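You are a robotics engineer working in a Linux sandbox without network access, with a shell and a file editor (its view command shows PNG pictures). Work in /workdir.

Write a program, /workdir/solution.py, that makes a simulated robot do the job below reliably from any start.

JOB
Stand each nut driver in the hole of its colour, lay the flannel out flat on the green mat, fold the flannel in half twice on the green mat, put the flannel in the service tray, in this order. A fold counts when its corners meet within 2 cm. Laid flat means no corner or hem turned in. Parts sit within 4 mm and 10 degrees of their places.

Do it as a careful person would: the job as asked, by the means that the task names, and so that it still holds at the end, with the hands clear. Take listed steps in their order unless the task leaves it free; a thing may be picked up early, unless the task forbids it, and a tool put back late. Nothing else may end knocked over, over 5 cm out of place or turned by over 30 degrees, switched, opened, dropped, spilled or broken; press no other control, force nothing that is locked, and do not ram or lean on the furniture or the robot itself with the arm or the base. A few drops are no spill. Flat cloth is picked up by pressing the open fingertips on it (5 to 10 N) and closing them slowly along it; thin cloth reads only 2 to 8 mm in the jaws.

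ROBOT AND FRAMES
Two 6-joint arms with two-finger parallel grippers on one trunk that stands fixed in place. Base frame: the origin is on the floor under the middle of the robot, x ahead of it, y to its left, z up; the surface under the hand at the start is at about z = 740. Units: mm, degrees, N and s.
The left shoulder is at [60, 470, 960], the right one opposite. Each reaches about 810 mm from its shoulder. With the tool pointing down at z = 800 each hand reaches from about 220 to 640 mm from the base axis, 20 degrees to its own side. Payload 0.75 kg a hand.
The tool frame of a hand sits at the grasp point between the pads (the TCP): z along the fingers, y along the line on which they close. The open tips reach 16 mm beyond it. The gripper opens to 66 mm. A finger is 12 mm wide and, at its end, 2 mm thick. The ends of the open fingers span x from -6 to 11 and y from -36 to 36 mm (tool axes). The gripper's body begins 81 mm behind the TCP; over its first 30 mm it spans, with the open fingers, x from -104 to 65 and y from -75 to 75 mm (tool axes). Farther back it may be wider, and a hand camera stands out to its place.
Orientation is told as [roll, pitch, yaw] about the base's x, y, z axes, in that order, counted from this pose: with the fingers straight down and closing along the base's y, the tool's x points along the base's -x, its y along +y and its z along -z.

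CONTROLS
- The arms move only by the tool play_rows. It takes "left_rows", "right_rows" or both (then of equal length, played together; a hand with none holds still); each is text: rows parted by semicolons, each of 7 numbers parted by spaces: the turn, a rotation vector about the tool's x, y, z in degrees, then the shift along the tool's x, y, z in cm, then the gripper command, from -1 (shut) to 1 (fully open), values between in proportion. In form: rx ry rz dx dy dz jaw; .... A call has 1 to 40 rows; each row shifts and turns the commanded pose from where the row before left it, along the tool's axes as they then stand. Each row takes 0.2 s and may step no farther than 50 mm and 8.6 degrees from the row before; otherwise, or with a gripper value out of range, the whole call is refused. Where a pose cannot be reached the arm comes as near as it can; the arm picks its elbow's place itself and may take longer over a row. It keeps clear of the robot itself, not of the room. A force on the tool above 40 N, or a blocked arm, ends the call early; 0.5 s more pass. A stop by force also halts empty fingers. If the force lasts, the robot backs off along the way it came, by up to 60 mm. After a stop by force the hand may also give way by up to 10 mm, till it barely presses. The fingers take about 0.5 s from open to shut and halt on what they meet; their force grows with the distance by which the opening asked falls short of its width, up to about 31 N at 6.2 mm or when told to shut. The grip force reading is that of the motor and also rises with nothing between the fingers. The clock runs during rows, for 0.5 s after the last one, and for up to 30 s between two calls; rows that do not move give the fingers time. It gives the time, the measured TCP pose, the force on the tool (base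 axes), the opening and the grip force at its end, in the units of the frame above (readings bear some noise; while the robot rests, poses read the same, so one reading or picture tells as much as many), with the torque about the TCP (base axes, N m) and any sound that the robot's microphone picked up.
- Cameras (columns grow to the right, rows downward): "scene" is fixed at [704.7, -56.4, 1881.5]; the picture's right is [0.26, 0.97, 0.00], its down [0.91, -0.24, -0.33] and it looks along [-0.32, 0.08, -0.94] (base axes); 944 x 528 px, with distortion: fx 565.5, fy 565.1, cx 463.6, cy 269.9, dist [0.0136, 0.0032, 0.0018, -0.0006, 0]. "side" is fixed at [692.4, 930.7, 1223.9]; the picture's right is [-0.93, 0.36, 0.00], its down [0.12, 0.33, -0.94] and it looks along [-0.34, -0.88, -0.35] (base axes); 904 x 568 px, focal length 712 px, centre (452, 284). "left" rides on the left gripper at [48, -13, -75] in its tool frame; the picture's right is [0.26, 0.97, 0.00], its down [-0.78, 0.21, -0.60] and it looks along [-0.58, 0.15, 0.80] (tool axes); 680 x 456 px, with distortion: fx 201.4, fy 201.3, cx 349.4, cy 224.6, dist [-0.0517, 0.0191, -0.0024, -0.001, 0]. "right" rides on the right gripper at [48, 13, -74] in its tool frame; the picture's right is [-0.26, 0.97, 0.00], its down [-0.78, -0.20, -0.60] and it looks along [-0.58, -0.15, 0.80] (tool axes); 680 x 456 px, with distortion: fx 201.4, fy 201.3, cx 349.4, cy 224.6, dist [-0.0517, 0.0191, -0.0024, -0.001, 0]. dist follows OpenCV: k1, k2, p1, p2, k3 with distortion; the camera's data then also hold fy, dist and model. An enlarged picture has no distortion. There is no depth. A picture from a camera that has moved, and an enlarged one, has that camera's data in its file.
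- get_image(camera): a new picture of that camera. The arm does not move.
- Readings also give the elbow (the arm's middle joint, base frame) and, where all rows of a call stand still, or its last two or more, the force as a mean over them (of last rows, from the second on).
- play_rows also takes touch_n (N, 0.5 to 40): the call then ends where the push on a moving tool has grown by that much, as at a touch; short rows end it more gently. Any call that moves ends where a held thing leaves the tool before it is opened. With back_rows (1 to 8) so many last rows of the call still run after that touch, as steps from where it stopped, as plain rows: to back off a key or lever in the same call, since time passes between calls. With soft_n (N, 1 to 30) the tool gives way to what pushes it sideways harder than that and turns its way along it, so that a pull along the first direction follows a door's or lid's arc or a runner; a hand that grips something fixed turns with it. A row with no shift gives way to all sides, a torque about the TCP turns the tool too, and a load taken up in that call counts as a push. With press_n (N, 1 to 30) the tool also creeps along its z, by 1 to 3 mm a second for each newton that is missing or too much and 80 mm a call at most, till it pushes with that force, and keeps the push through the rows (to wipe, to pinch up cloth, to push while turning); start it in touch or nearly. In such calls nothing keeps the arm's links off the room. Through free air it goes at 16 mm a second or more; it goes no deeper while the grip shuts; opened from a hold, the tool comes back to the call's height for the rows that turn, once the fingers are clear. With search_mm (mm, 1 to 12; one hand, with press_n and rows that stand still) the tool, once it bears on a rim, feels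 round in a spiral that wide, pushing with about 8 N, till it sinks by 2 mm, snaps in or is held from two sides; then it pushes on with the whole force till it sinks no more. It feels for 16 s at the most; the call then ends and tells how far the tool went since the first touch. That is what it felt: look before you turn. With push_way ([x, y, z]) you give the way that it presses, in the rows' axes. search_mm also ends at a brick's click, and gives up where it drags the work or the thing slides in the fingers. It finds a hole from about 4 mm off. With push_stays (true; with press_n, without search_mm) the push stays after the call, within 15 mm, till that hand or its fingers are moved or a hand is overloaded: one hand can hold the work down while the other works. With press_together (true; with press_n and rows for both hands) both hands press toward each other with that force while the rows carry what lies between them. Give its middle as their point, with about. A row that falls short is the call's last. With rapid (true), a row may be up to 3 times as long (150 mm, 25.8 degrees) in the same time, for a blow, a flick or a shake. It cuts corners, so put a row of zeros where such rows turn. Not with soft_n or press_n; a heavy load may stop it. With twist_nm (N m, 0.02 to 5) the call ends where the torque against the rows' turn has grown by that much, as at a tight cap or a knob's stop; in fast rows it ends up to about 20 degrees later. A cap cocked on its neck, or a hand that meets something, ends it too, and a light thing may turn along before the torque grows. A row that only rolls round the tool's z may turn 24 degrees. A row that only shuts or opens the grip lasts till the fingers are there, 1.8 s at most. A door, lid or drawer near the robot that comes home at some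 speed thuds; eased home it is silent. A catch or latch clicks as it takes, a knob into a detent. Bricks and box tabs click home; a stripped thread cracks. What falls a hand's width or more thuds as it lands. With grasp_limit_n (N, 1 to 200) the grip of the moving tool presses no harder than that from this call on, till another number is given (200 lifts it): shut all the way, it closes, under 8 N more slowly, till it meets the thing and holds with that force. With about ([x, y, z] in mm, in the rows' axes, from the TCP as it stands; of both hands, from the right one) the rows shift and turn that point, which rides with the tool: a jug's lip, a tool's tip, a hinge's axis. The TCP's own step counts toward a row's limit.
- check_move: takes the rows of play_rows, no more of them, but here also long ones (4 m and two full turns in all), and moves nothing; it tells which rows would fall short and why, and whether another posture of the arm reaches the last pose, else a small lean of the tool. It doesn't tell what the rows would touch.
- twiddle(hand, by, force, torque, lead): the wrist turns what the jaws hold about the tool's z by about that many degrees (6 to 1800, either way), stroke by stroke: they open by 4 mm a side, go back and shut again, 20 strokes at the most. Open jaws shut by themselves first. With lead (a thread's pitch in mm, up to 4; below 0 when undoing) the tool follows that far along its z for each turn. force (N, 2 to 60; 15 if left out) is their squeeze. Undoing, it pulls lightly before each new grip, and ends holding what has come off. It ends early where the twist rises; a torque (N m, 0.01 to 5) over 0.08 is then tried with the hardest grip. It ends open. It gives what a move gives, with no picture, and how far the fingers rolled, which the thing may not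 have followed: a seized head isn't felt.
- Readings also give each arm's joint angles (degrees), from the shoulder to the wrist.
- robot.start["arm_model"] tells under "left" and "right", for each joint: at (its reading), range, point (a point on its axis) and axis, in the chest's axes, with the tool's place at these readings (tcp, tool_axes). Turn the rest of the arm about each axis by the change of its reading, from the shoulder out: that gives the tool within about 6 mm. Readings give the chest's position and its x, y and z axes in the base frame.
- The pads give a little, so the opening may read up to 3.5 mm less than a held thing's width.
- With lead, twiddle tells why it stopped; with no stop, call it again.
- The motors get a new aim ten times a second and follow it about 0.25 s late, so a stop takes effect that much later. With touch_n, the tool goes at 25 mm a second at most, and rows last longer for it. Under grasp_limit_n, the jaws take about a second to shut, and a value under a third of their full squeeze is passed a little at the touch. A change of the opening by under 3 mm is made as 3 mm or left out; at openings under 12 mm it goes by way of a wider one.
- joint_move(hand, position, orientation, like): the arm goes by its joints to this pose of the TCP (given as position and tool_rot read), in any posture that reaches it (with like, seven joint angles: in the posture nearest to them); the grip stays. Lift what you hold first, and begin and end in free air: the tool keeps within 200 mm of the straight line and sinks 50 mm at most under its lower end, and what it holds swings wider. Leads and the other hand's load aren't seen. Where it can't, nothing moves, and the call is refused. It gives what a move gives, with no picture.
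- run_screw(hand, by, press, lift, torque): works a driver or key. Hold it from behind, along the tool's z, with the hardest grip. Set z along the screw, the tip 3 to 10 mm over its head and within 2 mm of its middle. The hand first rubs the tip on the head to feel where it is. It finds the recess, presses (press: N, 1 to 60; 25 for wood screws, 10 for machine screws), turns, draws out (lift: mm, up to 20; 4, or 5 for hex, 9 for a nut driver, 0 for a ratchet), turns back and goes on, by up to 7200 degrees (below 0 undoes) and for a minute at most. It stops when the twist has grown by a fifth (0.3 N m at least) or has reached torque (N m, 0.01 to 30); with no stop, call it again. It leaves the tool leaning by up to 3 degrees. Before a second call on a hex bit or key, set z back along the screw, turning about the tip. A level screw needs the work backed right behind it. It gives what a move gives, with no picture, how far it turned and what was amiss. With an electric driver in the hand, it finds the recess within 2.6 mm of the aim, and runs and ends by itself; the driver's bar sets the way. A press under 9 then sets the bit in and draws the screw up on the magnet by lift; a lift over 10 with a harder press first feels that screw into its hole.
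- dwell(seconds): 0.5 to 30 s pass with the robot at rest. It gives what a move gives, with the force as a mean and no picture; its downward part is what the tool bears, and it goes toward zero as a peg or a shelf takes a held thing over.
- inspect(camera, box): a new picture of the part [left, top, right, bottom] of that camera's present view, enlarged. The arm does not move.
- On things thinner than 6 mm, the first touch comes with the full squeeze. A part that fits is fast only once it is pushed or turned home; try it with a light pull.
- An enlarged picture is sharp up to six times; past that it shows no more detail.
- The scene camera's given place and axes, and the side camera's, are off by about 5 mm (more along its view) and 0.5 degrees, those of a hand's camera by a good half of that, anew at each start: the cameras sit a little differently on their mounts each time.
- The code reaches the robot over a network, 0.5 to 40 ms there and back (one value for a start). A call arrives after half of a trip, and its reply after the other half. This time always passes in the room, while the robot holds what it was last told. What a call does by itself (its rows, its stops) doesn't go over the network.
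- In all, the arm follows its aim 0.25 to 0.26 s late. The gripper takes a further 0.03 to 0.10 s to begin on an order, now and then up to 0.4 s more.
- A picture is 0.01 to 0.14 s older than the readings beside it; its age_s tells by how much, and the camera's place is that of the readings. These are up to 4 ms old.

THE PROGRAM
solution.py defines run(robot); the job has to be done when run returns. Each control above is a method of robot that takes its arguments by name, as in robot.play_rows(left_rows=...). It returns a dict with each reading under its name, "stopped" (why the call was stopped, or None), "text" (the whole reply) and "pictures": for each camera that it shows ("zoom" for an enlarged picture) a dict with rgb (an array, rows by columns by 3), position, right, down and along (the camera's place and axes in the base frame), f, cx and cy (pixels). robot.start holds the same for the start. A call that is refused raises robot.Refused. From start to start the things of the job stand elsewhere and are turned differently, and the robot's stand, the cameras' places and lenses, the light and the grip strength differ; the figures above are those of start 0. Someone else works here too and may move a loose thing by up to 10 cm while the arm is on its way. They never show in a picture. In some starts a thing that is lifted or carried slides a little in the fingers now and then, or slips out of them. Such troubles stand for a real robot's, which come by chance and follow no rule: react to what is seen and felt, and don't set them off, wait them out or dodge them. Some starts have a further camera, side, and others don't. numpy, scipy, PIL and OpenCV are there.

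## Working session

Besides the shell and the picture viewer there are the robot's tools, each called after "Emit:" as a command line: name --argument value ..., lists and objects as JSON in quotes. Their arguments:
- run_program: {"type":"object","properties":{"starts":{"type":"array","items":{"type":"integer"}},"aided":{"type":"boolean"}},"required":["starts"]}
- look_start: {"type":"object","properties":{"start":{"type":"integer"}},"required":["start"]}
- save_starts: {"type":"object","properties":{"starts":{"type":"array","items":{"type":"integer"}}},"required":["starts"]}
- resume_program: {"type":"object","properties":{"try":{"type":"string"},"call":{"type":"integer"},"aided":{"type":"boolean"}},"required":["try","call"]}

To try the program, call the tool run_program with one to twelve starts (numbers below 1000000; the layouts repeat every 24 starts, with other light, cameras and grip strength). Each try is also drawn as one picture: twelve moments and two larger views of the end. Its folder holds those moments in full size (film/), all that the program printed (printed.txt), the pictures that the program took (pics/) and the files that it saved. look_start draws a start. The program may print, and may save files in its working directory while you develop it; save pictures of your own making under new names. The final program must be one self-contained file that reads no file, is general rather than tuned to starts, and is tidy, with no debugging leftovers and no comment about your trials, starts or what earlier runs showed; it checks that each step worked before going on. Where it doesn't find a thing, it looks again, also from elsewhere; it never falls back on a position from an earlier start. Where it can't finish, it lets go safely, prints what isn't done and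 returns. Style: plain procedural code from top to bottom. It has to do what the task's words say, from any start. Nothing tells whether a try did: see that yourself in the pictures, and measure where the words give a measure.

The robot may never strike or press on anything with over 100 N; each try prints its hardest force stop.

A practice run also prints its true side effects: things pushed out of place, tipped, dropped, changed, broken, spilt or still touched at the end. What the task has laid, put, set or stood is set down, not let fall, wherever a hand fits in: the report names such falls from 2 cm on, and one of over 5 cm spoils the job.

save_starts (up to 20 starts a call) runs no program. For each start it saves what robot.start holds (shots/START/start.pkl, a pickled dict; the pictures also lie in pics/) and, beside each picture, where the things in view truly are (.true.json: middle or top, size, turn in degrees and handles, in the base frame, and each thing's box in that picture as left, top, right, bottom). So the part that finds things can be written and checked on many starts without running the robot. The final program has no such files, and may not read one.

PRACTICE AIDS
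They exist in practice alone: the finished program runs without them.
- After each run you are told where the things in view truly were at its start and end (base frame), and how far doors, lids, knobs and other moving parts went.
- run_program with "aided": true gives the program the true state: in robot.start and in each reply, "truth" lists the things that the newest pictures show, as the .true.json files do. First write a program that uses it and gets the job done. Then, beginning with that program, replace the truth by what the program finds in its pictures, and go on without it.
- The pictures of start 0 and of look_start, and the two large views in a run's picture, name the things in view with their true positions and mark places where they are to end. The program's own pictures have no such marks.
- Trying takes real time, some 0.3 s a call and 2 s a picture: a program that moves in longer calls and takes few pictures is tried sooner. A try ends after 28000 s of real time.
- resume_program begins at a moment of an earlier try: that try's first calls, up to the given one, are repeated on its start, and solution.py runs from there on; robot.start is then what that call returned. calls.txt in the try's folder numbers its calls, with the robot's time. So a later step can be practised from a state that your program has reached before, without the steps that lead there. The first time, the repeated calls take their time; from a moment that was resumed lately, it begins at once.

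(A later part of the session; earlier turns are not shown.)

```bash
cd /workdir; cat src/j_cloth_moves.py; cat src/d_motion.py
```

```text
# ---------------------------------------------------------------- handling the flannel

PINCH_OPENING, SWEEP_OPENING, HANDS_APART = 38.0, 44.0, 235.0


class Mishap(Trouble):
    """The flannel was missed or lost, and has to be looked at afresh."""


def reaching(hand, place, twist):
    """The posture at a place with the fingers leaning outward no more than is needed, or None."""
    for lean in range(0, 100, 2):
        axes = tool_axes(bearing(hand, place), lean) @ about_z(-twist)
        for q in postures(hand, place, axes, TIP, 1):
            if q[2] > 36 and abs(q[3]) < 90:
                return q
    return None


def reach_at(hand, height):
    """How far from its shoulder a hand can carry the flannel at a height above the mat."""
    for radius in range(min(810, int(700 + height)), 500, -5):
        if reaching(hand, at_height(SHOULDER[hand][:2] + [radius, 0], TABLE_Z + height), 0) is not None:
            break
    return radius - 5.0


def yaw_of(hand):
    """Where the hand would face if its lean away from the shoulder were taken out."""
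    place, axes = aimed_at(hand)
    side = at_height(across(direction(bearing(hand, place))), 0)
    return bearing(hand, place) + np.degrees(np.arctan2(side @ -axes[:, 0], side @ axes[:, 1]))


def holds_cloth(hand):
    return 0.7 < width(hand) < 25 and S.opening[hand] == 0


def carry(paths):
    stopped = follow(paths)
    if stopped:
        raise Mishap(stopped)


def glide(stations, yaws=None, step=26.0):
    """Carry the flannel through stations, each with a place for every hand, leaning as the reach needs."""
    routes = {hand: np.array([aimed_at(hand)[0]] + [station[hand] for station in stations]) for hand in stations[0]}
    run = np.r_[0, np.cumsum(np.max([length(np.diff(places, axis=0)) for places in routes.values()], 0) + 1e-6)]
    first = {hand: yaw_of(hand) for hand in routes}
    spin = {hand: wrap(yaws[hand] - first[hand]) if yaws else 0.0 for hand in routes}
    count = int(max(run[-1] / step, *(abs(angle) / 7 for angle in spin.values()))) + 1
    paths = {}
    for hand, places in routes.items():
        q, paths[hand] = S.goal[hand], []
        for share in np.arange(1, count + 1) / count:
            place = np.array([np.interp(share * run[-1], run, places[:, i]) for i in range(3)])
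            twist = np.clip(first[hand] + share * spin[hand] - bearing(hand, place), -150, 150)
            ideal, axes = reaching(hand, place, twist), tool_pose(hand, q)[1]
            turn = np.zeros(3) if ideal is None else turn_of(axes.T @ tool_pose(hand, ideal)[1])
            q = solve_near(hand, place, axes @ turned(turn * min(1.0, 14.0 / (length(turn) + 1e-9))), q)
            paths[hand].append(q)
    carry(paths)


def above_mat(place, height):
    return at_height(place, TABLE_Z + height)


def abreast(left, span, height, way=None):
    """A station with the left hand over a place and the right hand a span from it, by default along the mat."""
    way = S.mat[2] - 90 if way is None else way
    return {"left": above_mat(left, height), "right": above_mat(left[:2] + span * direction(way), height)}


def span_of(where=now_at):
    return length(where("left")[0] - where("right")[0])


def hang_up(left, height, yaws):
    """Raise the flannel that both hands hold, till it hangs between them along the mat."""
    start, gap = aimed_at("left")[0], aimed_at("right")[0] - aimed_at("left")[0]
    span, way = max(length(gap) - 20, HANDS_APART), heading(gap)
    glide([abreast(start[:2] + share ** 2 * (left - start[:2]), span, 60 + np.sqrt(share) * (height - 60),
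                   way + share * wrap(S.mat[2] - 90 - way)) for share in (0.1, 0.3, 0.5, 0.75, 1)], yaws)


def stretch():
    """Part the hands till the flannel holds them back; returns the span at which it is just straight."""
    left = aimed_at("left")[0]
    slack = np.clip(span_of(aimed_at) - span_of(), -4, 4)
    while span_of(aimed_at) - span_of() < slack + 8:
        if span_of() > LONG_SIDE + 45:
            raise Mishap("the flannel does not hang between the hands")
        glide([abreast(left, span_of(aimed_at) + 13, left[2] - TABLE_Z)])
    log("SPAN", span_of()); snap()  # DEV
    return span_of()


def tipped(axes, toward, angle):
    """These axes, turned so that the fingertips point more toward a heading."""
    return turned(angle * at_height(direction(toward - 90), 0)) @ axes


def low_pose(hand, spots, yaw, toward=0.0, tilt=0.0, ground=TABLE_Z):
    """The least lean with which the fingertips can touch the ground at these spots, or None."""
    outward = 1 if abs(wrap(yaw - bearing(hand, spots[0]))) <= 90 else -1
    for lean in range(0, 50, 4):
        axes = tipped(tool_axes(yaw, outward * lean), toward, tilt)
        options = [[q for q in postures(hand, at_height(spot, ground - 6), axes, TIP, 1)
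                    if q[2] > 34 and abs(q[3]) < 100 and headroom(hand, q, ground=TABLE_Z - 20) > 0] for spot in spots]
        if all(options):
            return SimpleNamespace(hand=hand, spot=spots[0], yaw=yaw, lean=lean, axes=axes, posture=options[0][0])
    return None


def facing(hand, place, line_heading):
    """Of the two ways along a line, the one that leads away from the shoulder."""
    return bearing(hand, place) + wrap(line_heading - bearing(hand, place), 180)


def plan_pinch(hand, cloth, target, shun=()):
    """Where and how both fingers can press on the cloth nearest to a target; None if out of reach."""
    grid = target + np.stack(np.mgrid[-60:61:2, -60:61:2], -1).reshape(-1, 2)
    grid = grid[within(S.mat, (-MAT_HALF, MAT_HALF), grid, -3)]
    feet = np.array([[x, y] for x in (-5, 5) for y in (-PINCH_OPENING / 2 - 1.5, PINCH_OPENING / 2 + 1.5)])
    plans = []
    for turn in np.arange(-90, 90, 7.5) if len(grid) else []:
        yaw = bearing(hand, target) + turn
        cramped = value_at(cloth, cloth.depth, grid[:, None] + from_frame(np.array([0, 0, yaw]), feet)).min(1) < 4
        plan = not cramped.all() and low_pose(hand, [grid[np.argmin(length(grid - target) + 1000 * cramped)]], yaw)
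        if plan and arms_apart(hand, plan.posture) > 38:
            plan.cost = length(plan.spot - target) + 0.25 * plan.lean + 0.04 * abs(turn)
            plan.cost += sum(max(0.0, 20 - 0.5 * abs(wrap(yaw - failed, 180))) for failed in shun)
            plans.append(plan)
    return min(plans, key=lambda plan: plan.cost, default=None)


def plan_sweep(hand, edge, inward, tilt):
    """How one finger, on the mat before an edge, can sweep all layers up against the other; None if out of reach."""
    spots = [edge + inset * direction(inward) for inset in (SWEEP_OPENING / 2 - 6, SWEEP_OPENING - 6)]
    plan = low_pose(hand, spots, facing(hand, edge, inward + 90), inward, tilt)
    if plan:
        plan.end, plan.tilt = spots[1], tilt
    return plan


def hover(plan, cloth, opening, top):
    """Bring the open fingers over their spot; returns whether the flannel still lies as it was seen."""
    travel(plan.hand, line(plan.hand, plan.posture, above_mat(plan.spot, top + 20))[-1], opening, TABLE_Z + top + 80)
    settle([plan.hand], 2.5)
    return lies_as_before(cloth)


def close_on_cloth(plan, path, openings):
    """Shut the fingers while they press on the mat, and lift them a little; returns whether they hold the flannel."""
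    hand = plan.hand
    follow({hand: [S.goal[hand]] * 2 + path + path[-1:]}, np.r_[openings[0], openings, 0],
           press_n=7.0, push_way=list(plan.axes.T @ -UP))
    log("grip", hand, plan.spot, "yaw %.0f lean %.0f" % (plan.yaw, plan.lean), "at", now_at(hand)[0], "w", width(hand), "g", S.last[hand + "_grasp_force"])  # DEV
    move(hand, aimed_at(hand)[0] + 25 * UP, step=8)
    anchor(hand)
    log("HELD", "sweep" if hasattr(plan, "end") else "pinch", holds_cloth(hand), width(hand))  # DEV
    return holds_cloth(hand)


def pinch(plan, cloth, top=15.0):
    """Pinch up a ridge of the top layer."""
    if not hover(plan, cloth, PINCH_OPENING, top):
        return False
    move(plan.hand, above_mat(plan.spot, 2), plan.axes, step=7)
    return close_on_cloth(plan, [S.goal[plan.hand]] * 5, np.linspace(PINCH_OPENING, 0, 6))


def sweep(plan, cloth):
    """Take an edge, with all its layers, between the fingers."""
    if not hover(plan, cloth, SWEEP_OPENING, 15.0):
        return False
    move(plan.hand, above_mat(plan.spot, SWEEP_OPENING / 2 * np.sin(np.radians(plan.tilt)) + 1), plan.axes, step=7)
    path = line(plan.hand, S.goal[plan.hand], above_mat(plan.end, 1), count=8)
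    return close_on_cloth(plan, path, np.linspace(SWEEP_OPENING, 0, 9))


def draw_off(shifts, step):
    follow({hand: line(hand, S.goal[hand], aimed_at(hand)[0] + shift, step=step) for hand, shift in shifts.items()})


def let_go(hands):
    """Open the fingers where they are and draw them up out of the cloth."""
    set_opening(hands, 30.0)
    draw_off({hand: 60 * UP for hand in hands}, 15)


def lay_edge(ends, way, ground=TABLE_Z):
    """Put the held edge down at these places, tipping it over toward a heading, and let it spring flat."""
    poses = {}
    for hand, end in ends.items():
        yaw = yaw_of(hand) + wrap(way + 90 - yaw_of(hand), 180)
        options = (low_pose(hand, [end[:2]], yaw, way + 180, tilt, ground + 12) for tilt in range(20, -41, -10))
        pose = next(filter(None, options), None)
        poses[hand] = (at_height(end, ground + 12), pose.axes if pose else None)
        log("lay edge", hand, end, pose and pose.lean, pose and pose.axes[:, 2] * 10)  # DEV
    count = max(len(line(hand, S.goal[hand], *poses[hand], step=11)) for hand in ends)
    carry({hand: line(hand, S.goal[hand], *poses[hand], count=count) for hand in ends})
    snap()  # DEV
    follow({hand: line(hand, S.goal[hand], poses[hand][0] + 12 * UP, count=4) for hand in ends}, [16, 32, 48, 64])
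    draw_off({hand: 60 * UP for hand in ends}, 15)


def put_down():
    """After a mishap, lower whatever still hangs in the fingers on to the mat and let it go."""
    for _ in range(2):
        hands = [hand for hand in HANDS if holds_cloth(hand)]
        try:
            for hand in hands:
                anchor(hand)
            if len(hands) == 1:
                hand = hands[0]
                spots = from_frame(S.mat, np.linspace([-30, 0], [-150, 190 if hand == "left" else -190], 20))
                spot = spots[np.argmax(distance_from(hand, spots) < 720)]
                glide([{hand: at_height(spot, max(aimed_at(hand)[0][2], TABLE_Z + 190))}, {hand: above_mat(spot, 50)}])
            elif hands:
                glide([abreast(from_frame(S.mat, [-120, 205]), span_of(), height) for height in (190, 50)])
            break
        except Mishap:
            continue
    let_go([hand for hand in HANDS if S.opening[hand] == 0] or HANDS)
# ---------------------------------------------------------------- moving the arms
# The joints stick: each comes to rest short of its command. So the command leads the wanted
# angle in the direction of travel, by a lag that is learned on the way.

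USUAL_LAG = np.array([[-0.25, -1.0, -0.7, -0.5, -0.35, -0.6], [0.25, 0.3, 0.7, 0.5, 0.35, 0.6]])
GRIPPER_CORNERS = np.array([[5, -36, 16], [5, 36, 16], [65, -45, -81], [65, 45, -81], [0, -75, -81],
                            [0, 75, -81], [-104, -25, -81], [-104, 25, -81], [-55, 0, -70], [0, 0, -40]], float)
TRAVEL_Z = 915.0


def read_pose(reply, hand):
    axes = Rotation.from_euler("xyz", reply[hand + "_tool_rot"], degrees=True).as_matrix() @ FINGERS_DOWN
    return np.array(reply[hand + "_position"], float), axes


def note(reply):
    S.last = reply
    for hand in HANDS:
        rounded = np.delete(reply[hand + "_joint angles"], 2) * JOINT_SIGN[hand]
        S.reading[hand] = solve_near(hand, *read_pose(reply, hand), rounded, TCP, 3.0, AS_READ)


def begin(robot):
    S.robot = robot
    S.model = {hand: np.zeros(11) for hand in HANDS}
    S.mount = {name: np.zeros(6) for name in HANDS + ("scene",)}
    S.reading, S.holes, S.tray, S.standing, S.lying, S.grip = {}, {}, None, set(), {}, {}
    note(robot.start)
    S.goal = dict(S.reading)
    S.command = {hand: read_pose(robot.start, hand) for hand in HANDS}
    S.lead = {hand: np.zeros(6) for hand in HANDS}
    S.lag = {hand: USUAL_LAG.copy() for hand in HANDS}
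    S.opening = {hand: FULLY_OPEN for hand in HANDS}
    S.adrift = {hand: True for hand in HANDS}
    S.lens = {"scene": robot.start["pictures"]["scene"]}
    for hand in HANDS:
        place, axes = S.command[hand]
        S.lens[hand] = shifted(robot.start["pictures"][hand], axes.T, -axes.T @ place)


def width(hand):
    return S.last[hand + "_width"]


def now_at(hand, point=TIP):
    return tool_pose(hand, S.reading[hand], point)


def aimed_at(hand, point=TIP):
    return tool_pose(hand, S.goal[hand], point)


def go_by_joints(hand, q):
    """Command joint angles outright, which needs no straight path; returns whether that worked."""
    place, axes = tool_pose(hand, q, TCP, AS_READ)
    angles = Rotation.from_matrix(axes @ FINGERS_DOWN).as_euler("xyz", degrees=True)
    try:
        note(S.robot.joint_move(hand=hand, position=place.tolist(), orientation=angles.tolist(),
                                like=np.insert(q * JOINT_SIGN[hand], 2, 0.0).tolist()))
    except S.robot.Refused as refusal:
        log("joint move refused", refusal)  # DEV
        return False
    S.command[hand], S.adrift[hand] = (place, axes), bool(S.last["stopped"])
    report([hand], 0, {"joints": 1}, S.last["stopped"])  # DEV
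    return not S.adrift[hand]


def bulge(hand, q):
    """How far the fingertips stray from the straight line when the joints go to these angles."""
    ends = [tool_pose(hand, angles, TIP)[0] for angles in (S.reading[hand], q, (S.reading[hand] + q) / 2)]
    return length(ends[2] - (ends[0] + ends[1]) / 2)


def rows_for(commands, openings):
    """Rows of text, the pose that each leaves commanded and the command that each belongs to."""
    rows, poses, sources = {hand: [] for hand in commands}, {hand: [S.command[hand]] for hand in commands}, []
    for i in range(len(next(iter(commands.values())))):
        aims = {hand: tool_pose(hand, commands[hand][i], TCP, AS_READ) for hand in commands}
        moves = {hand: (aims[hand][0] - poses[hand][-1][0], turn_of(poses[hand][-1][1].T @ aims[hand][1]))
                 for hand in commands}
        parts = max(int(max(length(shift) / 49.5, length(turn) / 8.5)) + 1 for shift, turn in moves.values())
        sources += [i] * parts
        for hand, (shift, turn) in moves.items():
            for _ in range(parts):
                place, axes = poses[hand][-1]
                jaw = 2 * openings[hand][i] / FULLY_OPEN - 1
                rows[hand].append(" ".join("%.4f" % v for v in (*turn / parts, *axes.T @ shift / parts / 10, jaw)))
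                poses[hand].append((place + shift / parts, axes @ turned(turn / parts)))
    return rows, poses, sources


def play(commands, openings, **options):
    """Play commanded joint angles as rows; returns why the robot stopped early, or None."""
    rows, poses, sources = rows_for(commands, openings)
    for first in range(0, len(sources), 40):
        note(S.robot.play_rows(**{hand + "_rows": "; ".join(rows[hand][first:first + 40]) for hand in rows}, **options))
        stopped, short = S.last["stopped"], re.search(r"row (\d+)[^()]*short", S.last["text"])
        for hand in commands:
            S.command[hand] = poses[hand][min(first + 40, len(sources))]
            S.opening[hand] = openings[hand][-1]
        report(commands, len(sources), options, stopped or (short and "fell short"))  # DEV
        if short and not stopped:
            i = sources[first + int(short.group(1)) - 1]
            if all(bulge(hand, commands[hand][i]) < 15 and go_by_joints(hand, commands[hand][i]) for hand in commands):
                rest = [{hand: values[hand][i + 1:] for hand in commands} for values in (commands, openings)]
                return play(*rest, **options)
            stopped = "out of reach"
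        if stopped or "press_n" in options:
            for hand in commands:
                axes = S.command[hand][1]
                S.goal[hand] = S.reading[hand]
                place, read_axes = tool_pose(hand, S.goal[hand] + S.lead[hand], TCP, AS_READ)
                S.command[hand] = (place, axes if length(turn_of(axes.T @ read_axes)) < 3 else read_axes)
                S.adrift[hand] = True
        if stopped:
            return stopped
    return None


def follow(paths, opening=None, **options):
    """Move through joint angles, one row each, the hands together."""
    count = max(len(path) for path in paths.values())
    commands, openings = {}, {}
    for hand, path in paths.items():
        commands[hand] = []
        for q in list(path) + [path[-1]] * (count - len(path)):
            if np.abs(q - S.goal[hand]).max() > 1e-6:
                S.lead[hand] = np.clip(S.lead[hand] + 8 * (q - S.goal[hand]), *S.lag[hand])
            S.goal[hand] = q
            commands[hand].append(q + S.lead[hand])
        openings[hand] = np.broadcast_to(S.opening[hand] if opening is None else opening, count)
    return play(commands, openings, **options)


def anchor(hand):
    """In free air, set the command afresh after a stop has left it unknown."""
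    q = S.reading[hand]
    if S.adrift[hand] and go_by_joints(hand, q + S.lead[hand]):
        S.goal[hand] = q


def settle(hands, tolerance=2.0, point=TIP):
    """In free air, nudge the joints that are off until the tool has come to where it is wanted."""
    for turn in range(4):
        commands = {}
        for hand in hands:
            if np.abs(S.goal[hand] - S.reading[hand]).max() > 3:
                S.goal[hand] = solve_near(hand, *aimed_at(hand, point), S.reading[hand], point)
            miss, lead, lag = S.goal[hand] - S.reading[hand], S.lead[hand], S.lag[hand]
            pushing = np.array([lead <= lag[0] + 1e-6, lead >= lag[1] - 1e-6])
            if turn == 0 and not S.adrift[hand]:
                lag[:] = np.sort(np.clip(lag + 0.4 * miss * pushing, USUAL_LAG - 1.2, USUAL_LAG + 1.2), 0)
            place = now_at(hand, point)[0]
            if length(place - aimed_at(hand, point)[0]) > tolerance:
                _, _, spins, points = arm_chain(hand, S.reading[hand])
                matters = np.radians(np.abs(miss)) * length(np.cross(spins, place - points)) > 0.4 * tolerance
                middle, half = lag.mean(0), 0.4 * (lag[1] - lag[0])
                nudged = np.where(miss > 0, np.maximum(lead + 0.8 * miss, middle + half),
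                                  np.minimum(lead + 0.8 * miss, middle - half))
                S.lead[hand] = np.where(matters, nudged, lead)
                if matters.any():
                    commands[hand] = [S.goal[hand] + S.lead[hand]]
        if not commands or play(commands, {hand: [S.opening[hand]] for hand in commands}):
            return


def line(hand, start, place, axes=None, point=TIP, step=36.0, count=None):
    """Joint angles along a straight line from those at `start`."""
    from_place, from_axes = tool_pose(hand, start, point)
    turn = np.zeros(3) if axes is None else turn_of(from_axes.T @ axes)
    count = count or int(max(length(place - from_place) / step, length(turn) / 6.5)) + 1
    path = [start]
    for share in np.arange(1, count + 1) / count:
        aim = from_place + share * (place - from_place)
        path.append(solve_near(hand, aim, from_axes @ turned(share * turn), path[-1], point))
    return path[1:]


def move(hand, place, axes=None, point=TIP, step=36.0, opening=None, **options):
    return follow({hand: line(hand, S.goal[hand], place, axes, point, step)}, opening, **options)


def headroom(hand, q, load=(), ground=830.0):
    """How far the gripper and its load are above the ground and the things that stand on it."""
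    place, axes = tool_pose(hand, q)
    points = place + np.vstack([GRIPPER_CORNERS, *load]) @ axes.T
    tops = np.where(points[:, 0] < 181, 864.0, ground)
    if S.holes:
        tops[within(S.tray, TRAY_OUTSIDE, points, 60 if ground > 785 else 0)] = 778.0 if ground > 730 else 765.0
        tops[within(S.tray, ((-25, -165), (25, 165)), points, 15)] = RAIL_Z + 8
        for colour in S.standing:
            tops[length(points[:, :2] - S.holes[colour]) < 42] = 888.0
    return (points[:, 2] - tops).min()


def arms_apart(hand, q):
    """The width of the widest upright gap between this arm and the other one as it stands."""
    ways, spread = direction(np.arange(0, 360, 10.0)), []
    for arm, angles in ((hand, q), (other_hand(hand), S.reading[other_hand(hand)])):
        place, axes, _, joints = arm_chain(arm, angles)
        spread.append(((place + GRIPPER_CORNERS @ axes.T)[:, :2] @ ways, joints[:, :2] @ ways))
    return np.max(np.minimum(spread[0][0].min(0), spread[0][1].min(0) - 45) - np.maximum(spread[1][0].max(0), spread[1][1].max(0) + 45))


def swing(hand, start, end, load=(), spare=20.0, step=40.0):
    """Joint angles from one posture to another, raised where the gripper would come too low."""
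    poses = [tool_pose(hand, start + share * (end - start)) for share in np.linspace(0, 1, 13)]
    count = int(12 * max(max(length(b[0] - a[0]) / step, length(turn_of(a[1].T @ b[1])) / 7.0)
                         for a, b in zip(poses, poses[1:]))) + 1
    count = max(count, int(np.abs(end - start).max() / 9) + 1)
    path = start + np.linspace(0, 1, count + 1)[:, None] * (end - start)
    for _ in range(3):
        lack = np.array([max(0.0, spare - headroom(hand, q, load)) for q in path])
        lack[[0, -1]] = 0
        if lack.max() < 2:
            break
        rows = np.arange(len(path))
        lift = np.max(lack[:, None] - 15.0 * np.abs(rows[:, None] - rows), 0).clip(0)
        for i in rows[1:-1]:
            place, axes = tool_pose(hand, path[i])
            path[i] = solve_near(hand, place + lift[i] * UP, axes, path[i], TCP, 1.5)
    return list(path[1:])


def rise(hand, start, z):
    """Joint angles that take the fingertips straight up to a height, if they are lower."""
    tip = tool_pose(hand, start, TIP)[0]
    return line(hand, start, at_height(tip, z)) if tip[2] < z - 2 else [start]


def travel(hand, end, opening=None, floor=TRAVEL_Z):
    """Take an empty hand up, across and down to a posture."""
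    for attempt in range(3):
        up = rise(hand, S.goal[hand], floor + 60 * attempt)
        down = rise(hand, end, floor + 60 * attempt)[::-1]
        if S.adrift[hand]:
            follow({hand: up})
            anchor(hand)
            up = [S.goal[hand]]
        if attempt == 2 and go_by_joints(hand, down[0]):
            S.goal[hand], up = down[0], down[:1]
        stopped = follow({hand: up + swing(hand, up[-1], down[0]) + down[1:] + [end]}, opening)
        if not stopped:
            if np.abs(S.reading[hand] - end).max() > 12 and bulge(hand, end) < 25:
                go_by_joints(hand, end + S.lead[hand])
            return
    raise Trouble("the %s arm was stopped on its way: %s" % (hand, stopped))


def nearest_posture(hand, options):
    return min(options, key=lambda q: np.abs(q - S.goal[hand]).sum())


def set_opening(hands, opening, rows=2, **options):
    return follow({hand: [S.goal[hand]] * rows for hand in hands}, opening, **options)


def parking(hand, region):
    """A posture near the shoulder in which the hand hides nothing of a region from above."""
    outline = cv2.convexHull(project(camera_at("scene"), region).astype(np.float32))
    for inward in (0, 25, 50, 75):
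        yaw = -inward if hand == "left" else inward
        place = at_height(SHOULDER[hand][:2] + 190 * direction(yaw), 990)
        q = nearest_posture(hand, postures(hand, place, tool_axes(yaw)))
        position, axes = tool_pose(hand, q)
        pixels = project(camera_at("scene"), position + GRIPPER_CORNERS @ axes.T)
        if all(cv2.pointPolygonTest(outline, tuple(pixel), True) < -4 for pixel in pixels):
            break
    return q


def park(hands, region):
    for hand in hands:
        q = parking(hand, region)
        if np.abs(q - S.goal[hand]).max() > 3:
            travel(hand, q)


def mat_corners(margin=0.0):
    return at_height(from_frame(S.mat, (MAT_HALF + margin) * np.array([[-1, -1], [1, -1], [1, 1], [-1, 1]])), TABLE_Z)


def tray_corners(margin=0.0):
    (x0, y0), (x1, y1) = np.add(TRAY_OUTSIDE, [[-margin], [margin]])
    return at_height(from_frame(S.tray, [[x0, y0], [x1, y0], [x1, y1], [x0, y1]]), TRAY_FLOOR_Z)
```

```bash
cd /workdir; cat src/h_cloth_sight.py; cat src/y_dev.py; cat dev/mk.sh dev/last.sh; cat dev/zoom.py; cat dev/m3.py
```

```text
# ---------------------------------------------------------------- seeing the flannel

LONG_SIDE, SHORT_SIDE, HEM, CLOTH_CELL = 392.0, 335.0, 17.0, 1.5


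def cloth_in(camera, centre, half, z):
    """The flannel in a top view: its mask, its outline and where its red stripes are, or None."""
    view, places, valid = top_view(camera, centre, half, z, CLOTH_CELL)
    warmth = (view[..., 0] - view[..., 2]) / (view.sum(-1) + 20)
    on_mat = within(S.mat, (-MAT_HALF, MAT_HALF), places, -4)
    in_tray = within(S.tray, TRAY_OUTSIDE, places, 12)
    yellow = (view[..., 1] - view[..., 2]) / (view.sum(-1) + 20)
    sure = valid & (warmth > 0.18) & (yellow > 0.15)
    if sure.sum() < 500:
        return None
    usual, usual_yellow = np.median(warmth[sure]), np.median(yellow[sure])
    stripes = (warmth > 0.9 * usual) & (tint(view)[..., 0] > np.median(tint(view)[sure, 0]) + 0.28)
    mask = np.where(on_mat, warmth > 0.45 * usual, (yellow > 0.68 * usual_yellow) & (warmth > 0.7 * usual)
                    | stripes & ~in_tray) & valid
    mask = cv2.morphologyEx(mask.astype(np.uint8), cv2.MORPH_OPEN, np.ones((3, 3), np.uint8))
    mask = cv2.morphologyEx(mask, cv2.MORPH_CLOSE, cv2.getStructuringElement(cv2.MORPH_ELLIPSE, (7, 7)))
    contour = max(cv2.findContours(mask, cv2.RETR_EXTERNAL, cv2.CHAIN_APPROX_NONE)[0], key=cv2.contourArea, default=None)
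    if contour is None or cv2.contourArea(contour) * CLOTH_CELL ** 2 < 6000:
        return None
    mask = cv2.drawContours(np.zeros_like(mask), [contour], 0, 1, -1)
    outline = ndimage.gaussian_filter1d(places[contour[:, 0, 1], contour[:, 0, 0]], 1.0, 0, mode="wrap")
    ground = (mask == 0) & ((view[..., 1] > 1.12 * view[..., 0]) | (warmth > 0.06) & ~on_mat)
    cloth = SimpleNamespace(view=view, ground=ground, origin=places[0, 0], mask=mask.astype(np.float32), outline=evenly(outline, 2.0),
                            depth=cv2.distanceTransform(mask, cv2.DIST_L2, 5) * CLOTH_CELL - CLOTH_CELL / 2,
                            stripes=(stripes & (mask > 0)).astype(np.float32),
                            share=mask.sum() * CLOTH_CELL ** 2 / (LONG_SIDE * SHORT_SIDE), middle=places[mask > 0].mean(0))
    cloth.corners = sharp_corners(cloth)
    return cloth


def value_at(cloth, layer, places):
    places = np.asarray(places, float)
    cells = ((places[..., :2] - cloth.origin) / CLOTH_CELL)[..., ::-1]
    return sample(layer, cells.reshape(-1, 1, 2)).reshape(places.shape[:-1])


def evenly(outline, step):
    """A closed outline with its points evenly spaced, going anticlockwise."""
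    closed = np.vstack([outline, outline[:1]])
    if np.sum(closed[:-1, 0] * closed[1:, 1] - closed[1:, 0] * closed[:-1, 1]) < 0:
        closed = closed[::-1]
    run = np.r_[0, np.cumsum(length(np.diff(closed, axis=0)))]
    return np.stack([np.interp(np.arange(0, run[-1], step), run, closed[:, i]) for i in (0, 1)], -1)


def sharp_corners(cloth):
    """The points of the outline that jut out, each matched with the looks of a true corner."""
    outline = cloth.outline
    ahead, behind = (unit(np.roll(outline, shift, 0) - outline) for shift in (-12, 12))
    angles = np.degrees(np.arctan2(ahead[:, 0] * behind[:, 1] - ahead[:, 1] * behind[:, 0], np.sum(ahead * behind, 1))) % 360
    peaks = np.flatnonzero((angles == ndimage.minimum_filter1d(angles, 17, mode="wrap")) & (angles < 145))
    return [match_corner(cloth, outline[i], heading(ahead[i]) + angles[i] / 2, angles[i]) for i in peaks]


def match_corner(cloth, place, inward, angle):
    """Fit two square edges, with a stripe beside the short one; `long` is the long one's heading."""
    steps = np.arange(4.0, 35.0, 5.0)
    row = lambda offset: np.stack([np.full(len(steps), offset), steps], -1)
    inside, outside = (np.vstack([row(offset), row(offset)[:, ::-1]]) for offset in (3.0, -3.0))
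    places = place + np.stack(np.mgrid[-6:7:1.5, -6:7:1.5], -1).reshape(-1, 1, 2)
    best = SimpleNamespace(place=place, inward=inward, angle=angle, long=inward, likeness=0.0)
    for turn in np.arange(-20, 21, 4):
        for side in (-1, 1):
            axes = np.array([direction(inward + turn + 45 * side), direction(inward + turn - 45 * side)])
            seen = lambda layer, points: value_at(cloth, layer, places + points @ axes).mean(1)
            stripe = np.max([seen(cloth.stripes, row(offset)) for offset in HEM + np.array([-3, 0, 3])], 0)
            likeness = (seen(cloth.mask, inside) * (1 - seen(cloth.mask, outside))) ** 2 * (0.3 + 0.7 * stripe)
            if likeness.max() > max(best.likeness, 0.2):
                fitted = places[likeness > likeness.max() - 0.02, 0].mean(0)
                best = SimpleNamespace(place=fitted, inward=inward + turn, angle=angle, long=inward + turn + 45 * side,
                                       likeness=likeness.max())
    return best


def free_edge(cloth, start, end, hidden=0.0):
    """Whether the outline runs straight from one place to another, apart from a stretch hidden at the end."""
    first, last = (np.argmin(length(cloth.outline - place)) for place in (start, end))
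    count = len(cloth.outline)
    arc = cloth.outline[(first + np.linspace(0, wrap(last - first, count), 60).astype(int)) % count]
    arc = arc[length(arc - end) >= hidden]
    return len(arc) > 20 and np.abs((arc - start) @ across(unit(arc[-1] - start))).max() < 20 and \
        length(arc[-1] - end) < hidden + 30


def sides_of(corners):
    return length(np.roll(corners, -1, 0) - corners)


def four_corners(cloth):
    """The outermost points of an oblong outline, anticlockwise from the one nearest the mat's near left."""
    sides = np.roll(cloth.outline, -10, 0) - cloth.outline
    turn = np.angle(np.sum(np.exp(4j * (np.arctan2(sides[:, 1], sides[:, 0]) - np.radians(S.mat[2])))), True) / 4
    corners = np.array([cloth.outline[np.argmax(cloth.outline @ direction(S.mat[2] + turn + way))]
                        for way in (135, 225, 315, 45)])
    for i, corner in enumerate(corners):
        seen = min(cloth.corners, key=lambda each: length(each.place - corner), default=None)
        if seen and seen.likeness > 0.6 and length(seen.place - corner) < 6:
            corners[i] = seen.place
    return corners


def flat_corners(cloth):
    """The four corners of the flannel if it lies flat with no corner or hem turned in, else None."""
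    corners = four_corners(cloth)
    sides = sides_of(corners)
    whole = np.tile([LONG_SIDE, SHORT_SIDE] if sides[0] > sides[1] else [SHORT_SIDE, LONG_SIDE], 2)
    dent = max(cv2.pointPolygonTest(corners.astype(np.float32), tuple(point), True) for point in cloth.outline)
    likeness = [max((each.likeness for each in cloth.corners if length(each.place - corner) < 6), default=0) for corner in corners]
    log("flat?", sides - whole, "dent %.1f" % dent, np.array(likeness) * 10, "share %.3f" % cloth.share)  # DEV
    return corners if min(likeness) > 0.55 and np.all(sides > whole - 14) and dent < 14 and cloth.share > 0.97 else None


def cloth_on_table():
    return cloth_in(take_close_up("scene", mat_corners(70)), S.mat[:2], MAT_HALF + 130, TABLE_Z + 3)


def look_at_cloth(hands=HANDS):
    """Move these hands out of the way and look at the mat from above."""
    park(hands, mat_corners(10))
    cloth = cloth_on_table()
    describe(cloth)  # DEV
    if cloth is None:
        raise Trouble("the flannel is not to be seen")
    return cloth


def lies_as_before(cloth):
    """Whether no part of the flannel has come on to ground that was bare."""
    now = cloth_on_table()
    bare = ndimage.binary_erosion(cloth.ground, iterations=5)
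    if now is not None and np.sum(now.mask[bare]) * CLOTH_CELL ** 2 >= 900: log("MOVED", np.sum(now.mask[bare]) * CLOTH_CELL ** 2)  # DEV
    return now is not None and np.sum(now.mask[bare]) * CLOTH_CELL ** 2 < 900


#DEVFILE
np.set_printoptions(precision=1, suppress=True, linewidth=250)
T0 = time.time(); S.debug = None; S.size = 0
def log(*a):
    with open("log.txt", "a") as f: print(*a, file=f)
def report(hands, n, options, stopped):
    r = S.last
    log("[%4.0f %6.1f] n%d" % (time.time() - T0, r["t"], n), {k: v for k, v in options.items() if k != "push_way"} or "",
        *["| %s %s e%s q%s F%s w%.1f g%.0f" % (h[0], now_at(h)[0], now_at(h)[0] - aimed_at(h)[0], S.reading[h].round().astype(int), np.round(r[h + "_ft_force"]).astype(int), width(h), r[h + "_grasp_force"]) for h in hands], stopped or "")
    if stopped or "search_mm" in options: log("      TEXT", " ".join(l for l in r["text"].split("\n") if not l.startswith(("left_", "right_", "chest", "t:")))[:500])
def save_state(name):
    pickle.dump({k: v for k, v in vars(S).items() if k not in ("robot",)}, open(name + ".pkl", "wb"))
    log("STATE", name, "t", S.last["t"])
def load_state(robot, path):
    S.grip = {}; vars(S).update(pickle.load(open(path, "rb"))); S.robot = robot
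def keep(name, obj): pickle.dump(obj, open(name + ".pkl", "wb"))
def show(name, rgb): cv2.imwrite(name + ".jpg", np.clip(rgb, 0, 255).astype(np.uint8)[..., ::-1])


def record(name, camera):
    S.count = getattr(S, "count", 0) + 1
    c = dict(camera); c["rgb"] = cv2.imencode(".jpg", camera["rgb"][..., ::-1], [cv2.IMWRITE_JPEG_QUALITY, 96])[1]
    keep("c%03d_%s" % (S.count, name), dict(camera=c, truth=getattr(S, "truth", None), tray=S.tray, mat=getattr(S, "mat", None), holes=S.holes,
         tool={h: now_at(h, TCP) for h in HANDS}, held=getattr(S, "held", None), t=S.last["t"]))
    log("   pic c%03d_%s" % (S.count, name))




def describe(cloth):
    t = [o for o in (S.truth or []) if o["name"] == "flannel" and "own_corners" in o]
    if t: log("TRUTH", np.array(t[0]["own_corners"]).astype(int).tolist(), {k: v for k, v in t[0].items() if k in ("lies_open", "top_z", "foot_top_z", "folds")})
    if cloth is None: return log("no cloth")
    log("cloth share %.2f" % cloth.share, [(*c.place.round().astype(int).tolist(), int(c.angle), round(float(c.likeness), 2)) for c in cloth.corners])
    im = cloth.view.copy(); cell = lambda p: tuple(int(round(v)) for v in ((np.asarray(p)[:2] - cloth.origin) / CLOTH_CELL)[::-1])
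    for p in cloth.outline[::2]: cv2.circle(im, cell(p), 0, (255, 0, 255), -1)
    for c in cloth.corners:
        cv2.circle(im, cell(c.place), 4, (255, 255, 255), 1)
        if c.likeness > 0.3: cv2.line(im, cell(c.place), cell(c.place + 40 * c.likeness * direction(c.long)), (0, 255, 255), 2)
    for k, p in enumerate(t[0]["own_corners"] if t else []): cv2.putText(im, str(k), tuple(np.add(cell(p), (-4, 4)).tolist()), 0, 0.45, (0, 0, 255), 2)
    show("v%03d" % S.count, im)
def snap(name="side"):
    try: r = S.robot.get_image(camera=name)
    except Exception as e: name = "scene"; r = S.robot.get_image(camera=name)
    show("s%03d_%.0f_%s" % (S.count, S.last["t"], name), r["pictures"][name]["rgb"])
    t = [o for o in (r.get("truth") or []) if o["name"] == "flannel" and "own_corners" in o]
    if t and 0: log("HANG", (max(now_at(h)[0][2] for h in HANDS if S.opening[h] == 0) - np.array(t[0]["own_corners"])[:, 2]).astype(int) if min(S.opening.values()) == 0 else "")
def true_corners():
    return np.array([o for o in S.truth if o["name"] == "flannel" and "own_corners" in o][0]["own_corners"], float)
def take_over(robot, path):
    load_state(robot, path); note(robot.start); S.goal = dict(S.reading)
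    for h in HANDS:
        S.command[h] = read_pose(robot.start, h); S.opening[h] = 0.0 if width(h) < 12 else FULLY_OPEN; S.adrift[h] = True; S.lead[h] = np.zeros(6); anchor(h)
#!/bin/bash
# mk.sh RUN STATE 'python body' : build a resume main
cd /workdir; python3 dev/res.py $1 $2
{ echo "def run(robot):"; echo "    load_state(robot, '/workdir/runs/$1/$2.pkl'); note(robot.start); S.limit = 1e9"; echo "    try:"; echo "$3" | sed 's/^/        /'; echo "    except Exception as e:"; echo "        import traceback; log(traceback.format_exc()); print('EXC', repr(e)[:100])"; } > dev/m_tmp.py
python3 dev/build.py dev/m_tmp.py
#!/bin/bash
cd /workdir; r=$(ls runs | tail -1); echo $r; dev/lg.sh $r 150 | grep -v "^HELD .* True\|^HANG $"; set -f; python3 dev/vv.py $r ${1:-5} ${2:-360} ${3:-v*.jpg s*_*.jpg}
# zoom.py RUN : last scenez as a fine top view + crops of side snaps
exec(open('/workdir/dev/lib.py').read())
run=sys.argv[1]; d=load_pic(sorted(glob.glob(f'/workdir/runs/{run}/c*_scenez.pkl'))[-1])
c=cloth_in(d.camera,S.mat[:2],MAT_HALF+130,TABLE_Z+3)
ims=[top_view(d.camera,c.middle,150,TABLE_Z+5,0.7)[0]]
x0,y0,x1,y1=eval(sys.argv[2]) if len(sys.argv)>2 else (380,250,620,490)
for f in sorted(glob.glob(f'/workdir/runs/{run}/s*_side.jpg'),key=lambda f:int(f.split('_')[-2]))[-9:]: ims.append(cv2.imread(f)[y0:y1,x0:x1,::-1])
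montage(ims+[cv2.imread(f)[...,::-1] for f in sorted(glob.glob(f"/workdir/runs/{run}/h*.jpg"))],5,360)


def run(robot):
    begin(robot); survey(); S.standing = set(COLOURS); save_state("surveyed")
    S.limit = S.last["t"] + 200
    try:
        spread_flannel(); save_state("flat"); print("flat at", S.last["t"])
    except Exception as e:
        import traceback; log(traceback.format_exc()); print("EXC", repr(e)[:100])
```

```bash
cd /workdir; cat src/a_geometry.py src/b_cameras.py; cat src/e_survey.py
```

```text
"""Stand six nut drivers in their holes, then spread, fold and stow a flannel.

Units are mm, degrees and N in the robot's base frame. A pose is a pair (position, axes).
"""
import re
import time, pickle  # DEV
from types import SimpleNamespace

import cv2
import numpy as np
from scipy import ndimage
from scipy.optimize import least_squares, linear_sum_assignment
from scipy.spatial.transform import Rotation

HANDS = ("left", "right")
UP = np.array([0.0, 0.0, 1.0])
FINGERS_DOWN = np.diag([-1.0, 1.0, -1.0])

# The arms.
SHOULDER = {"left": np.array([60.0, 470.0, 960.0]), "right": np.array([60.0, -470.0, 960.0])}
JOINT_SIGN = {"left": np.array([-1, 1, 1, -1, 1, -1]), "right": np.ones(6)}
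JOINT_LOW = np.array([-170.0, -100.0, 22.0, -171.0, -101.0, -171.0])
JOINT_HIGH = np.array([170.0, 68.6, 172.0, 171.0, 122.0, 171.0])
UPPER_ARM, FOREARM, WRIST = np.array([59.5, 0.0, 300.0]), 300.0, 199.75
TIP = np.array([5.0, 0.0, 16.0])  # between the fingertips, in the tool's axes
FULLY_OPEN = 66.0

# The workplace. The tray's x runs from its near wall to its rail, from the row of holes.
TABLE_Z = 740.0
MAT_HALF = np.array([200.0, 235.0])
RAIL_Z, TRAY_FLOOR_Z = 798.0, 746.0
TRAY_OUTSIDE = ((-267.0, -165.0), (25.0, 165.0))
TRAY_INSIDE = ((-259.0, -157.0), (-25.0, 157.0))
HOLE_PITCH, RING_RADIUS = 52.0, 16.0

S = SimpleNamespace()  # what the program knows of the robot and the room


class Trouble(Exception):
    """A step could not be carried out."""


# ---------------------------------------------------------------- geometry

def unit(v):
    v = np.asarray(v, float)
    return v / (np.linalg.norm(v, axis=-1, keepdims=True) + 1e-12)


def length(v):
    return np.linalg.norm(v, axis=-1)


def at_height(xy, z):
    xy = np.asarray(xy, float)[..., :2]
    return np.concatenate([xy, np.full(xy.shape[:-1] + (1,), float(z))], -1)


def heading(v):
    return np.degrees(np.arctan2(v[1], v[0]))


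def direction(angle):
    return np.array([np.cos(np.radians(angle)), np.sin(np.radians(angle))])


def across(v):
    return np.array([-v[1], v[0]])


def wrap(angle, period=360.0):
    return (angle + period / 2) % period - period / 2


def turned(vector):
    return cv2.Rodrigues(np.radians(np.asarray(vector, float)))[0]


def turn_of(axes):
    return Rotation.from_matrix(axes).as_rotvec(degrees=True)


def about_z(angle):
    c, s = direction(angle)
    return np.array([[c, -s, 0.0], [s, c, 0.0], [0.0, 0.0, 1.0]])


def about_y(angle):
    c, s = direction(angle)
    return np.array([[c, 0.0, s], [0.0, 1.0, 0.0], [-s, 0.0, c]])


def tool_axes(yaw, lean=0.0):
    """Fingers down and closing across the yaw, their tips leaning toward the yaw."""
    return about_z(yaw) @ about_y(-lean) @ FINGERS_DOWN


def to_frame(frame, xy):
    """Base coordinates into those of a flat frame (x, y, yaw)."""
    return (np.asarray(xy, float)[..., :2] - frame[:2]) @ about_z(frame[2])[:2, :2]


def from_frame(frame, xy):
    return frame[:2] + np.asarray(xy, float)[..., :2] @ about_z(frame[2])[:2, :2].T


def within(frame, box, xy, margin=0.0):
    local = to_frame(frame, xy)
    return np.all((local > np.subtract(box[0], margin)) & (local < np.add(box[1], margin)), -1)


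# ---------------------------------------------------------------- kinematics
# An arm's model holds six offsets of its joints, the shift of its base and the base's tilt.
# Without one, the fitted model is meant; AS_READ gives the pose that the robot reports.

AS_READ = np.zeros(11)
TCP = np.zeros(3)


def arm_chain(hand, q, model=None):
    """The tool's pose, with the axes of the six joints and a point on each."""
    model = S.model[hand] if model is None else model
    q, shoulder = q + model[:6], SHOULDER[hand] + model[6:9]
    waist = turned([model[9], model[10], 0]) @ about_z(q[0])
    fore = waist @ about_y(q[1] + q[2])
    roll = fore @ about_z(q[3])
    axes = roll @ about_y(q[4]) @ about_z(q[5])
    elbow = shoulder + waist @ about_y(q[1]) @ UPPER_ARM
    wrist = elbow + FOREARM * fore[:, 2]
    spins = np.array([waist[:, 2], waist[:, 1], waist[:, 1], fore[:, 2], roll[:, 1], axes[:, 2]])
    return wrist + WRIST * axes[:, 2], axes, spins, np.array([shoulder, shoulder, elbow, wrist, wrist, wrist])


def tool_pose(hand, q, point=TCP, model=None):
    position, axes = arm_chain(hand, q, model)[:2]
    return position + axes @ point, axes


def solve_near(hand, place, axes, near, point=TIP, freedom=8.0, model=None):
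    """Joint angles close to `near` that bring a point of the tool to a place.

    The orientation gives way at the joints' ends and where the wrist is straight.
    """
    low, high = (JOINT_LOW, JOINT_HIGH) if model is None else (JOINT_LOW - 30, JOINT_HIGH + 30)
    q = np.clip(near, low, high)
    for _ in range(25):
        position, now, spins, points = arm_chain(hand, q, model)
        position = position + now @ point
        slope = np.vstack([np.radians(np.cross(spins, position - points).T) * 8, spins.T, np.eye(6) / freedom])
        error = np.r_[(place - position) * 8, turn_of(axes @ now.T), (near - q) / freedom]
        step = np.linalg.lstsq(slope, error, rcond=None)[0]
        stuck = ((q >= high) & (step > 0)) | ((q <= low) & (step < 0))
        if stuck.any():
            step = np.linalg.lstsq(slope * ~stuck, error, rcond=None)[0]
        size = np.abs(step).max()
        q = np.clip(q + step * min(1.0, 12.0 / (size + 1e-9)), low, high)
        if size < 0.01:
            break
    return q


def postures(hand, place, axes, point=TIP, margin=0.0):
    """All joint angles within the joints' ranges that give exactly this pose."""
    model = S.model[hand]
    level = turned([-model[9], -model[10], 0])
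    wrist = level @ (place - axes @ (point + WRIST * UP) - SHOULDER[hand] - model[6:9])
    upper = length(UPPER_ARM)
    cosine = (wrist @ wrist - upper ** 2 - FOREARM ** 2) / (2 * upper * FOREARM)
    if abs(cosine) > 1:
        return []
    bend, crank = np.degrees(np.arccos(cosine)), heading(UPPER_ARM[[2, 0]])
    q1, q3 = heading(wrist), bend + crank
    q2 = heading([wrist[2], length(wrist[:2])]) - heading([upper, 0] + FOREARM * direction(bend)) - crank
    rest = (about_z(q1) @ about_y(q2 + q3)).T @ level @ axes
    q4, q6 = heading(rest[:2, 2]), heading([-rest[2, 0], rest[2, 1]])
    q5 = np.degrees(np.arccos(np.clip(rest[2, 2], -1, 1)))
    found = wrap(np.array([[q1, q2, q3, q4, q5, q6], [q1, q2, q3, q4 + 180, -q5, q6 + 180]]) - model[:6])
    return [q for q in found if np.all((q > JOINT_LOW + margin) & (q < JOINT_HIGH - margin))]


def other_hand(hand):
    return HANDS[1 - HANDS.index(hand)]


def bearing(hand, place):
    return heading(np.asarray(place)[:2] - SHOULDER[hand][:2])


def distance_from(hand, place):
    return length(np.asarray(place)[..., :2] - SHOULDER[hand][:2])


# ---------------------------------------------------------------- cameras

def project(camera, points):
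    d = np.asarray(points, float) - camera["position"]
    depth = np.maximum(d @ camera["along"], 1e-3)
    x, y = d @ camera["right"] / depth, d @ camera["down"] / depth
    k = camera.get("dist")
    if k is not None:
        r2 = np.minimum(x * x + y * y, 9.0)
        gain = 1 + k[0] * r2 + k[1] * r2 ** 2 + k[4] * r2 ** 3
        x, y = (x * gain + 2 * k[2] * x * y + k[3] * (r2 + 2 * x * x),
                y * gain + k[2] * (r2 + 2 * y * y) + 2 * k[3] * x * y)
    return np.stack([camera["cx"] + camera["f"] * x,
                     camera["cy"] + camera.get("fy", camera["f"]) * y], -1)


def sight_lines(camera, pixels):
    lens = np.array([[camera["f"], 0, camera["cx"]],
                     [0, camera.get("fy", camera["f"]), camera["cy"]], [0, 0, 1]])
    dist = np.zeros(5) if camera.get("dist") is None else np.asarray(camera["dist"], float)
    xy = cv2.undistortPointsIter(np.asarray(pixels, float).reshape(-1, 1, 2), lens, dist,
                                 None, None, (3, 30, 1e-6)).reshape(-1, 2)
    return unit(xy[:, :1] * camera["right"] + xy[:, 1:] * camera["down"] + camera["along"])


def meet_level(origin, rays, z):
    """Where sight lines meet a level plane; those that miss it end far away."""
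    return origin + rays * ((origin[2] - z) / np.maximum(-rays[..., 2:], 1e-3))


def in_picture(camera, points, border=2):
    pixels = project(camera, points)
    height, width = camera["rgb"].shape[:2]
    return np.all((pixels > border) & (pixels < np.array([width, height]) - 1 - border), -1)


def sample(image, pixels):
    grid = np.clip(np.asarray(pixels, np.float32), -9, 9999)
    values = cv2.remap(image, grid.reshape(len(grid), -1, 2), None, cv2.INTER_LINEAR)
    return values.reshape(grid.shape[:-1] + image.shape[2:])


def top_view(camera, centre, half, z, cell=1.0):
    """The picture laid on a level plane: colours, places and validity, indexed by x, y."""
    half = np.broadcast_to(half, 2)
    xs, ys = (centre[i] + np.arange(-half[i], half[i] + cell / 2, cell) for i in (0, 1))
    places = at_height(np.stack(np.meshgrid(xs, ys, indexing="ij"), -1), z)
    image = camera["rgb"].astype(np.float32)
    blur = 0.4 * cell * camera["f"] / length(at_height(centre, z) - camera["position"])
    if blur > 0.5:
        image = cv2.GaussianBlur(image, (0, 0), blur)
    return sample(image, project(camera, places)), places[..., :2], in_picture(camera, places)


def tint(rgb):
    """Red and blue against green, on a log scale: free of the brightness."""
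    level = np.log(np.asarray(rgb, np.float32) + 8)
    return np.stack([level[..., 0] - level[..., 1], level[..., 2] - level[..., 1]], -1)


def shifted(camera, rotation, shift):
    moved = dict(camera, position=rotation @ camera["position"] + shift)
    for key in ("right", "down", "along"):
        moved[key] = rotation @ camera[key]
    return moved


def camera_error(name, reading, model, mount):
    """The rigid motion from a camera's given pose to its true one."""
    if name not in HANDS:
        rotation, given = turned(mount[3:]), S.lens[name]["position"]
        return rotation, given + mount[:3] - rotation @ given
    given, given_axes = tool_pose(name, reading, S.lens[name]["position"], AS_READ)
    place, axes = tool_pose(name, reading, S.lens[name]["position"] + mount[:3], model)
    rotation = axes @ turned(mount[3:]) @ given_axes.T
    return rotation, place - rotation @ given


def corrected(name, picture, reading):
    return shifted(picture, *camera_error(name, reading, S.model.get(name), S.mount[name]))


def camera_at(name, q=None):
    """A camera as it truly stands, with its arm at these joint angles."""
    if name not in HANDS:
        return corrected(name, S.lens[name], None)
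    place, axes = tool_pose(name, q, TCP, AS_READ)
    return corrected(name, shifted(S.lens[name], axes, place), q)


def take_picture(name):
    picture = S.robot.get_image(camera=name)["pictures"][name]
    record(name, corrected(name, picture, S.reading.get(name)))  # DEV
    return corrected(name, picture, S.reading.get(name))


def take_close_up(name, points):
    """An enlarged picture that holds these points, as far as the camera sees them."""
    camera = camera_at(name, S.reading.get(name))
    size = np.array(camera["rgb"].shape[1::-1], float)
    pixels = np.clip(project(camera, points), 0, size)
    low, high = pixels.min(0), pixels.max(0)
    half = np.maximum((high - low) / 2, size / 14)
    middle = np.clip((low + high) / 2, half, size - half)
    box = [int(round(v)) for v in np.r_[middle - half, middle + half]]
    reply = S.robot.inspect(camera=name, box=box)
    S.truth = reply.get("truth")  # DEV
    record(name + "z", corrected(name, reply["pictures"]["zoom"], S.reading.get(name)))  # DEV
    return corrected(name, reply["pictures"]["zoom"], S.reading.get(name))


def square_round(centre, half, z):
    return at_height(centre[:2] + half * np.array([[-1, -1], [1, -1], [1, 1], [-1, 1]]), z)


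# ---------------------------------------------------------------- getting to know the workplace

# Where a hand looks from: distance, turn of the arm, height, turn of the tool, lean.
MAT_VIEWS = ((330, -14, 900, 45, 0), (500, -8, 960, -50, 20), (420, 4, 890, -65, 0),
             (560, 6, 900, 55, 15), (300, 14, 980, -20, 0), (450, 14, 930, 75, 0))
RAIL_VIEWS = ((-110, -70, 930, 25, 5), (-70, 0, 900, -10, 15), (-110, 70, 930, -35, 5))


def add_view(views, name):
    picture = S.robot.get_image(camera=name)["pictures"][name]
    views.append(SimpleNamespace(name=name, picture=picture, reading=S.reading.get(name), rings={}))


def look_from(views, hand, place, yaw, lean):
    """Take a calibration picture from this place or, if it is too far, from nearer by."""
    home = SHOULDER[hand][:2]
    for share in (1.0, 0.92, 0.84, 0.76):
        xy = np.clip(home + share * (place[:2] - home), [250, -620], [900, 480])
        options = postures(hand, at_height(xy, place[2]), tool_axes(yaw, lean), margin=3)
        if options:
            travel(hand, max(options, key=lambda q: q[4]), floor=880)
            settle([hand], 8.0)
            add_view(views, hand)
            return


def survey():
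    """Find the mat and the holes, and calibrate arms and cameras on them."""
    everywhere = square_round(np.array([480.0, 0.0]), 300, TABLE_Z)
    views = []
    for hand in HANDS:
        anchor(hand)
    park(HANDS, everywhere)
    for _ in range(3):
        camera = take_picture("scene")
        S.mat = find_mat(camera)
        rings = np.array([middle for middle, _ in find_rings(camera, [550, 0], (400, 750))])
        if S.mat is not None and in_one_row(rings).sum() >= 3:
            break
        park(HANDS, everywhere + [-100, 0, 0])
    else:
        raise Trouble("the mat or the tray is not to be seen")
    S.tray = tray_frame(rings[in_one_row(rings)])
    park(HANDS, mat_corners())
    add_view(views, "scene")
    for attempt in range(3):
        for hand in HANDS:
            middle = np.clip(bearing(hand, S.mat), -52, 52)
            for reach, turn, z, yaw, lean in MAT_VIEWS:
                place = SHOULDER[hand][:2] + (reach - 25 * attempt) * direction(middle + turn)
                look_from(views, hand, at_height(place, z + 25 * attempt), middle + turn + yaw, lean)
            for x, y, z, yaw, lean in RAIL_VIEWS if distance_from(hand, S.tray) < 850 else ():
                place = from_frame(S.tray, [x - 25 * attempt, y])
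                look_from(views, hand, at_height(place, z), S.tray[2] + yaw, lean)
            park([hand], everywhere)
        sight_mat(views)
        fit_model(views)
        sight_mat(views)
        sight_holes(views)
        miss = fit_model(views)
        log("survey", "miss %.2f" % miss, S.mat, S.holes, S.model, S.mount, S.lag)  # DEV
        if S.holes and miss < 0.6:
            S.tray = tray_frame(np.array(list(S.holes.values())))
            return
    raise Trouble("the holes were not found, or the cameras could not be calibrated")
```

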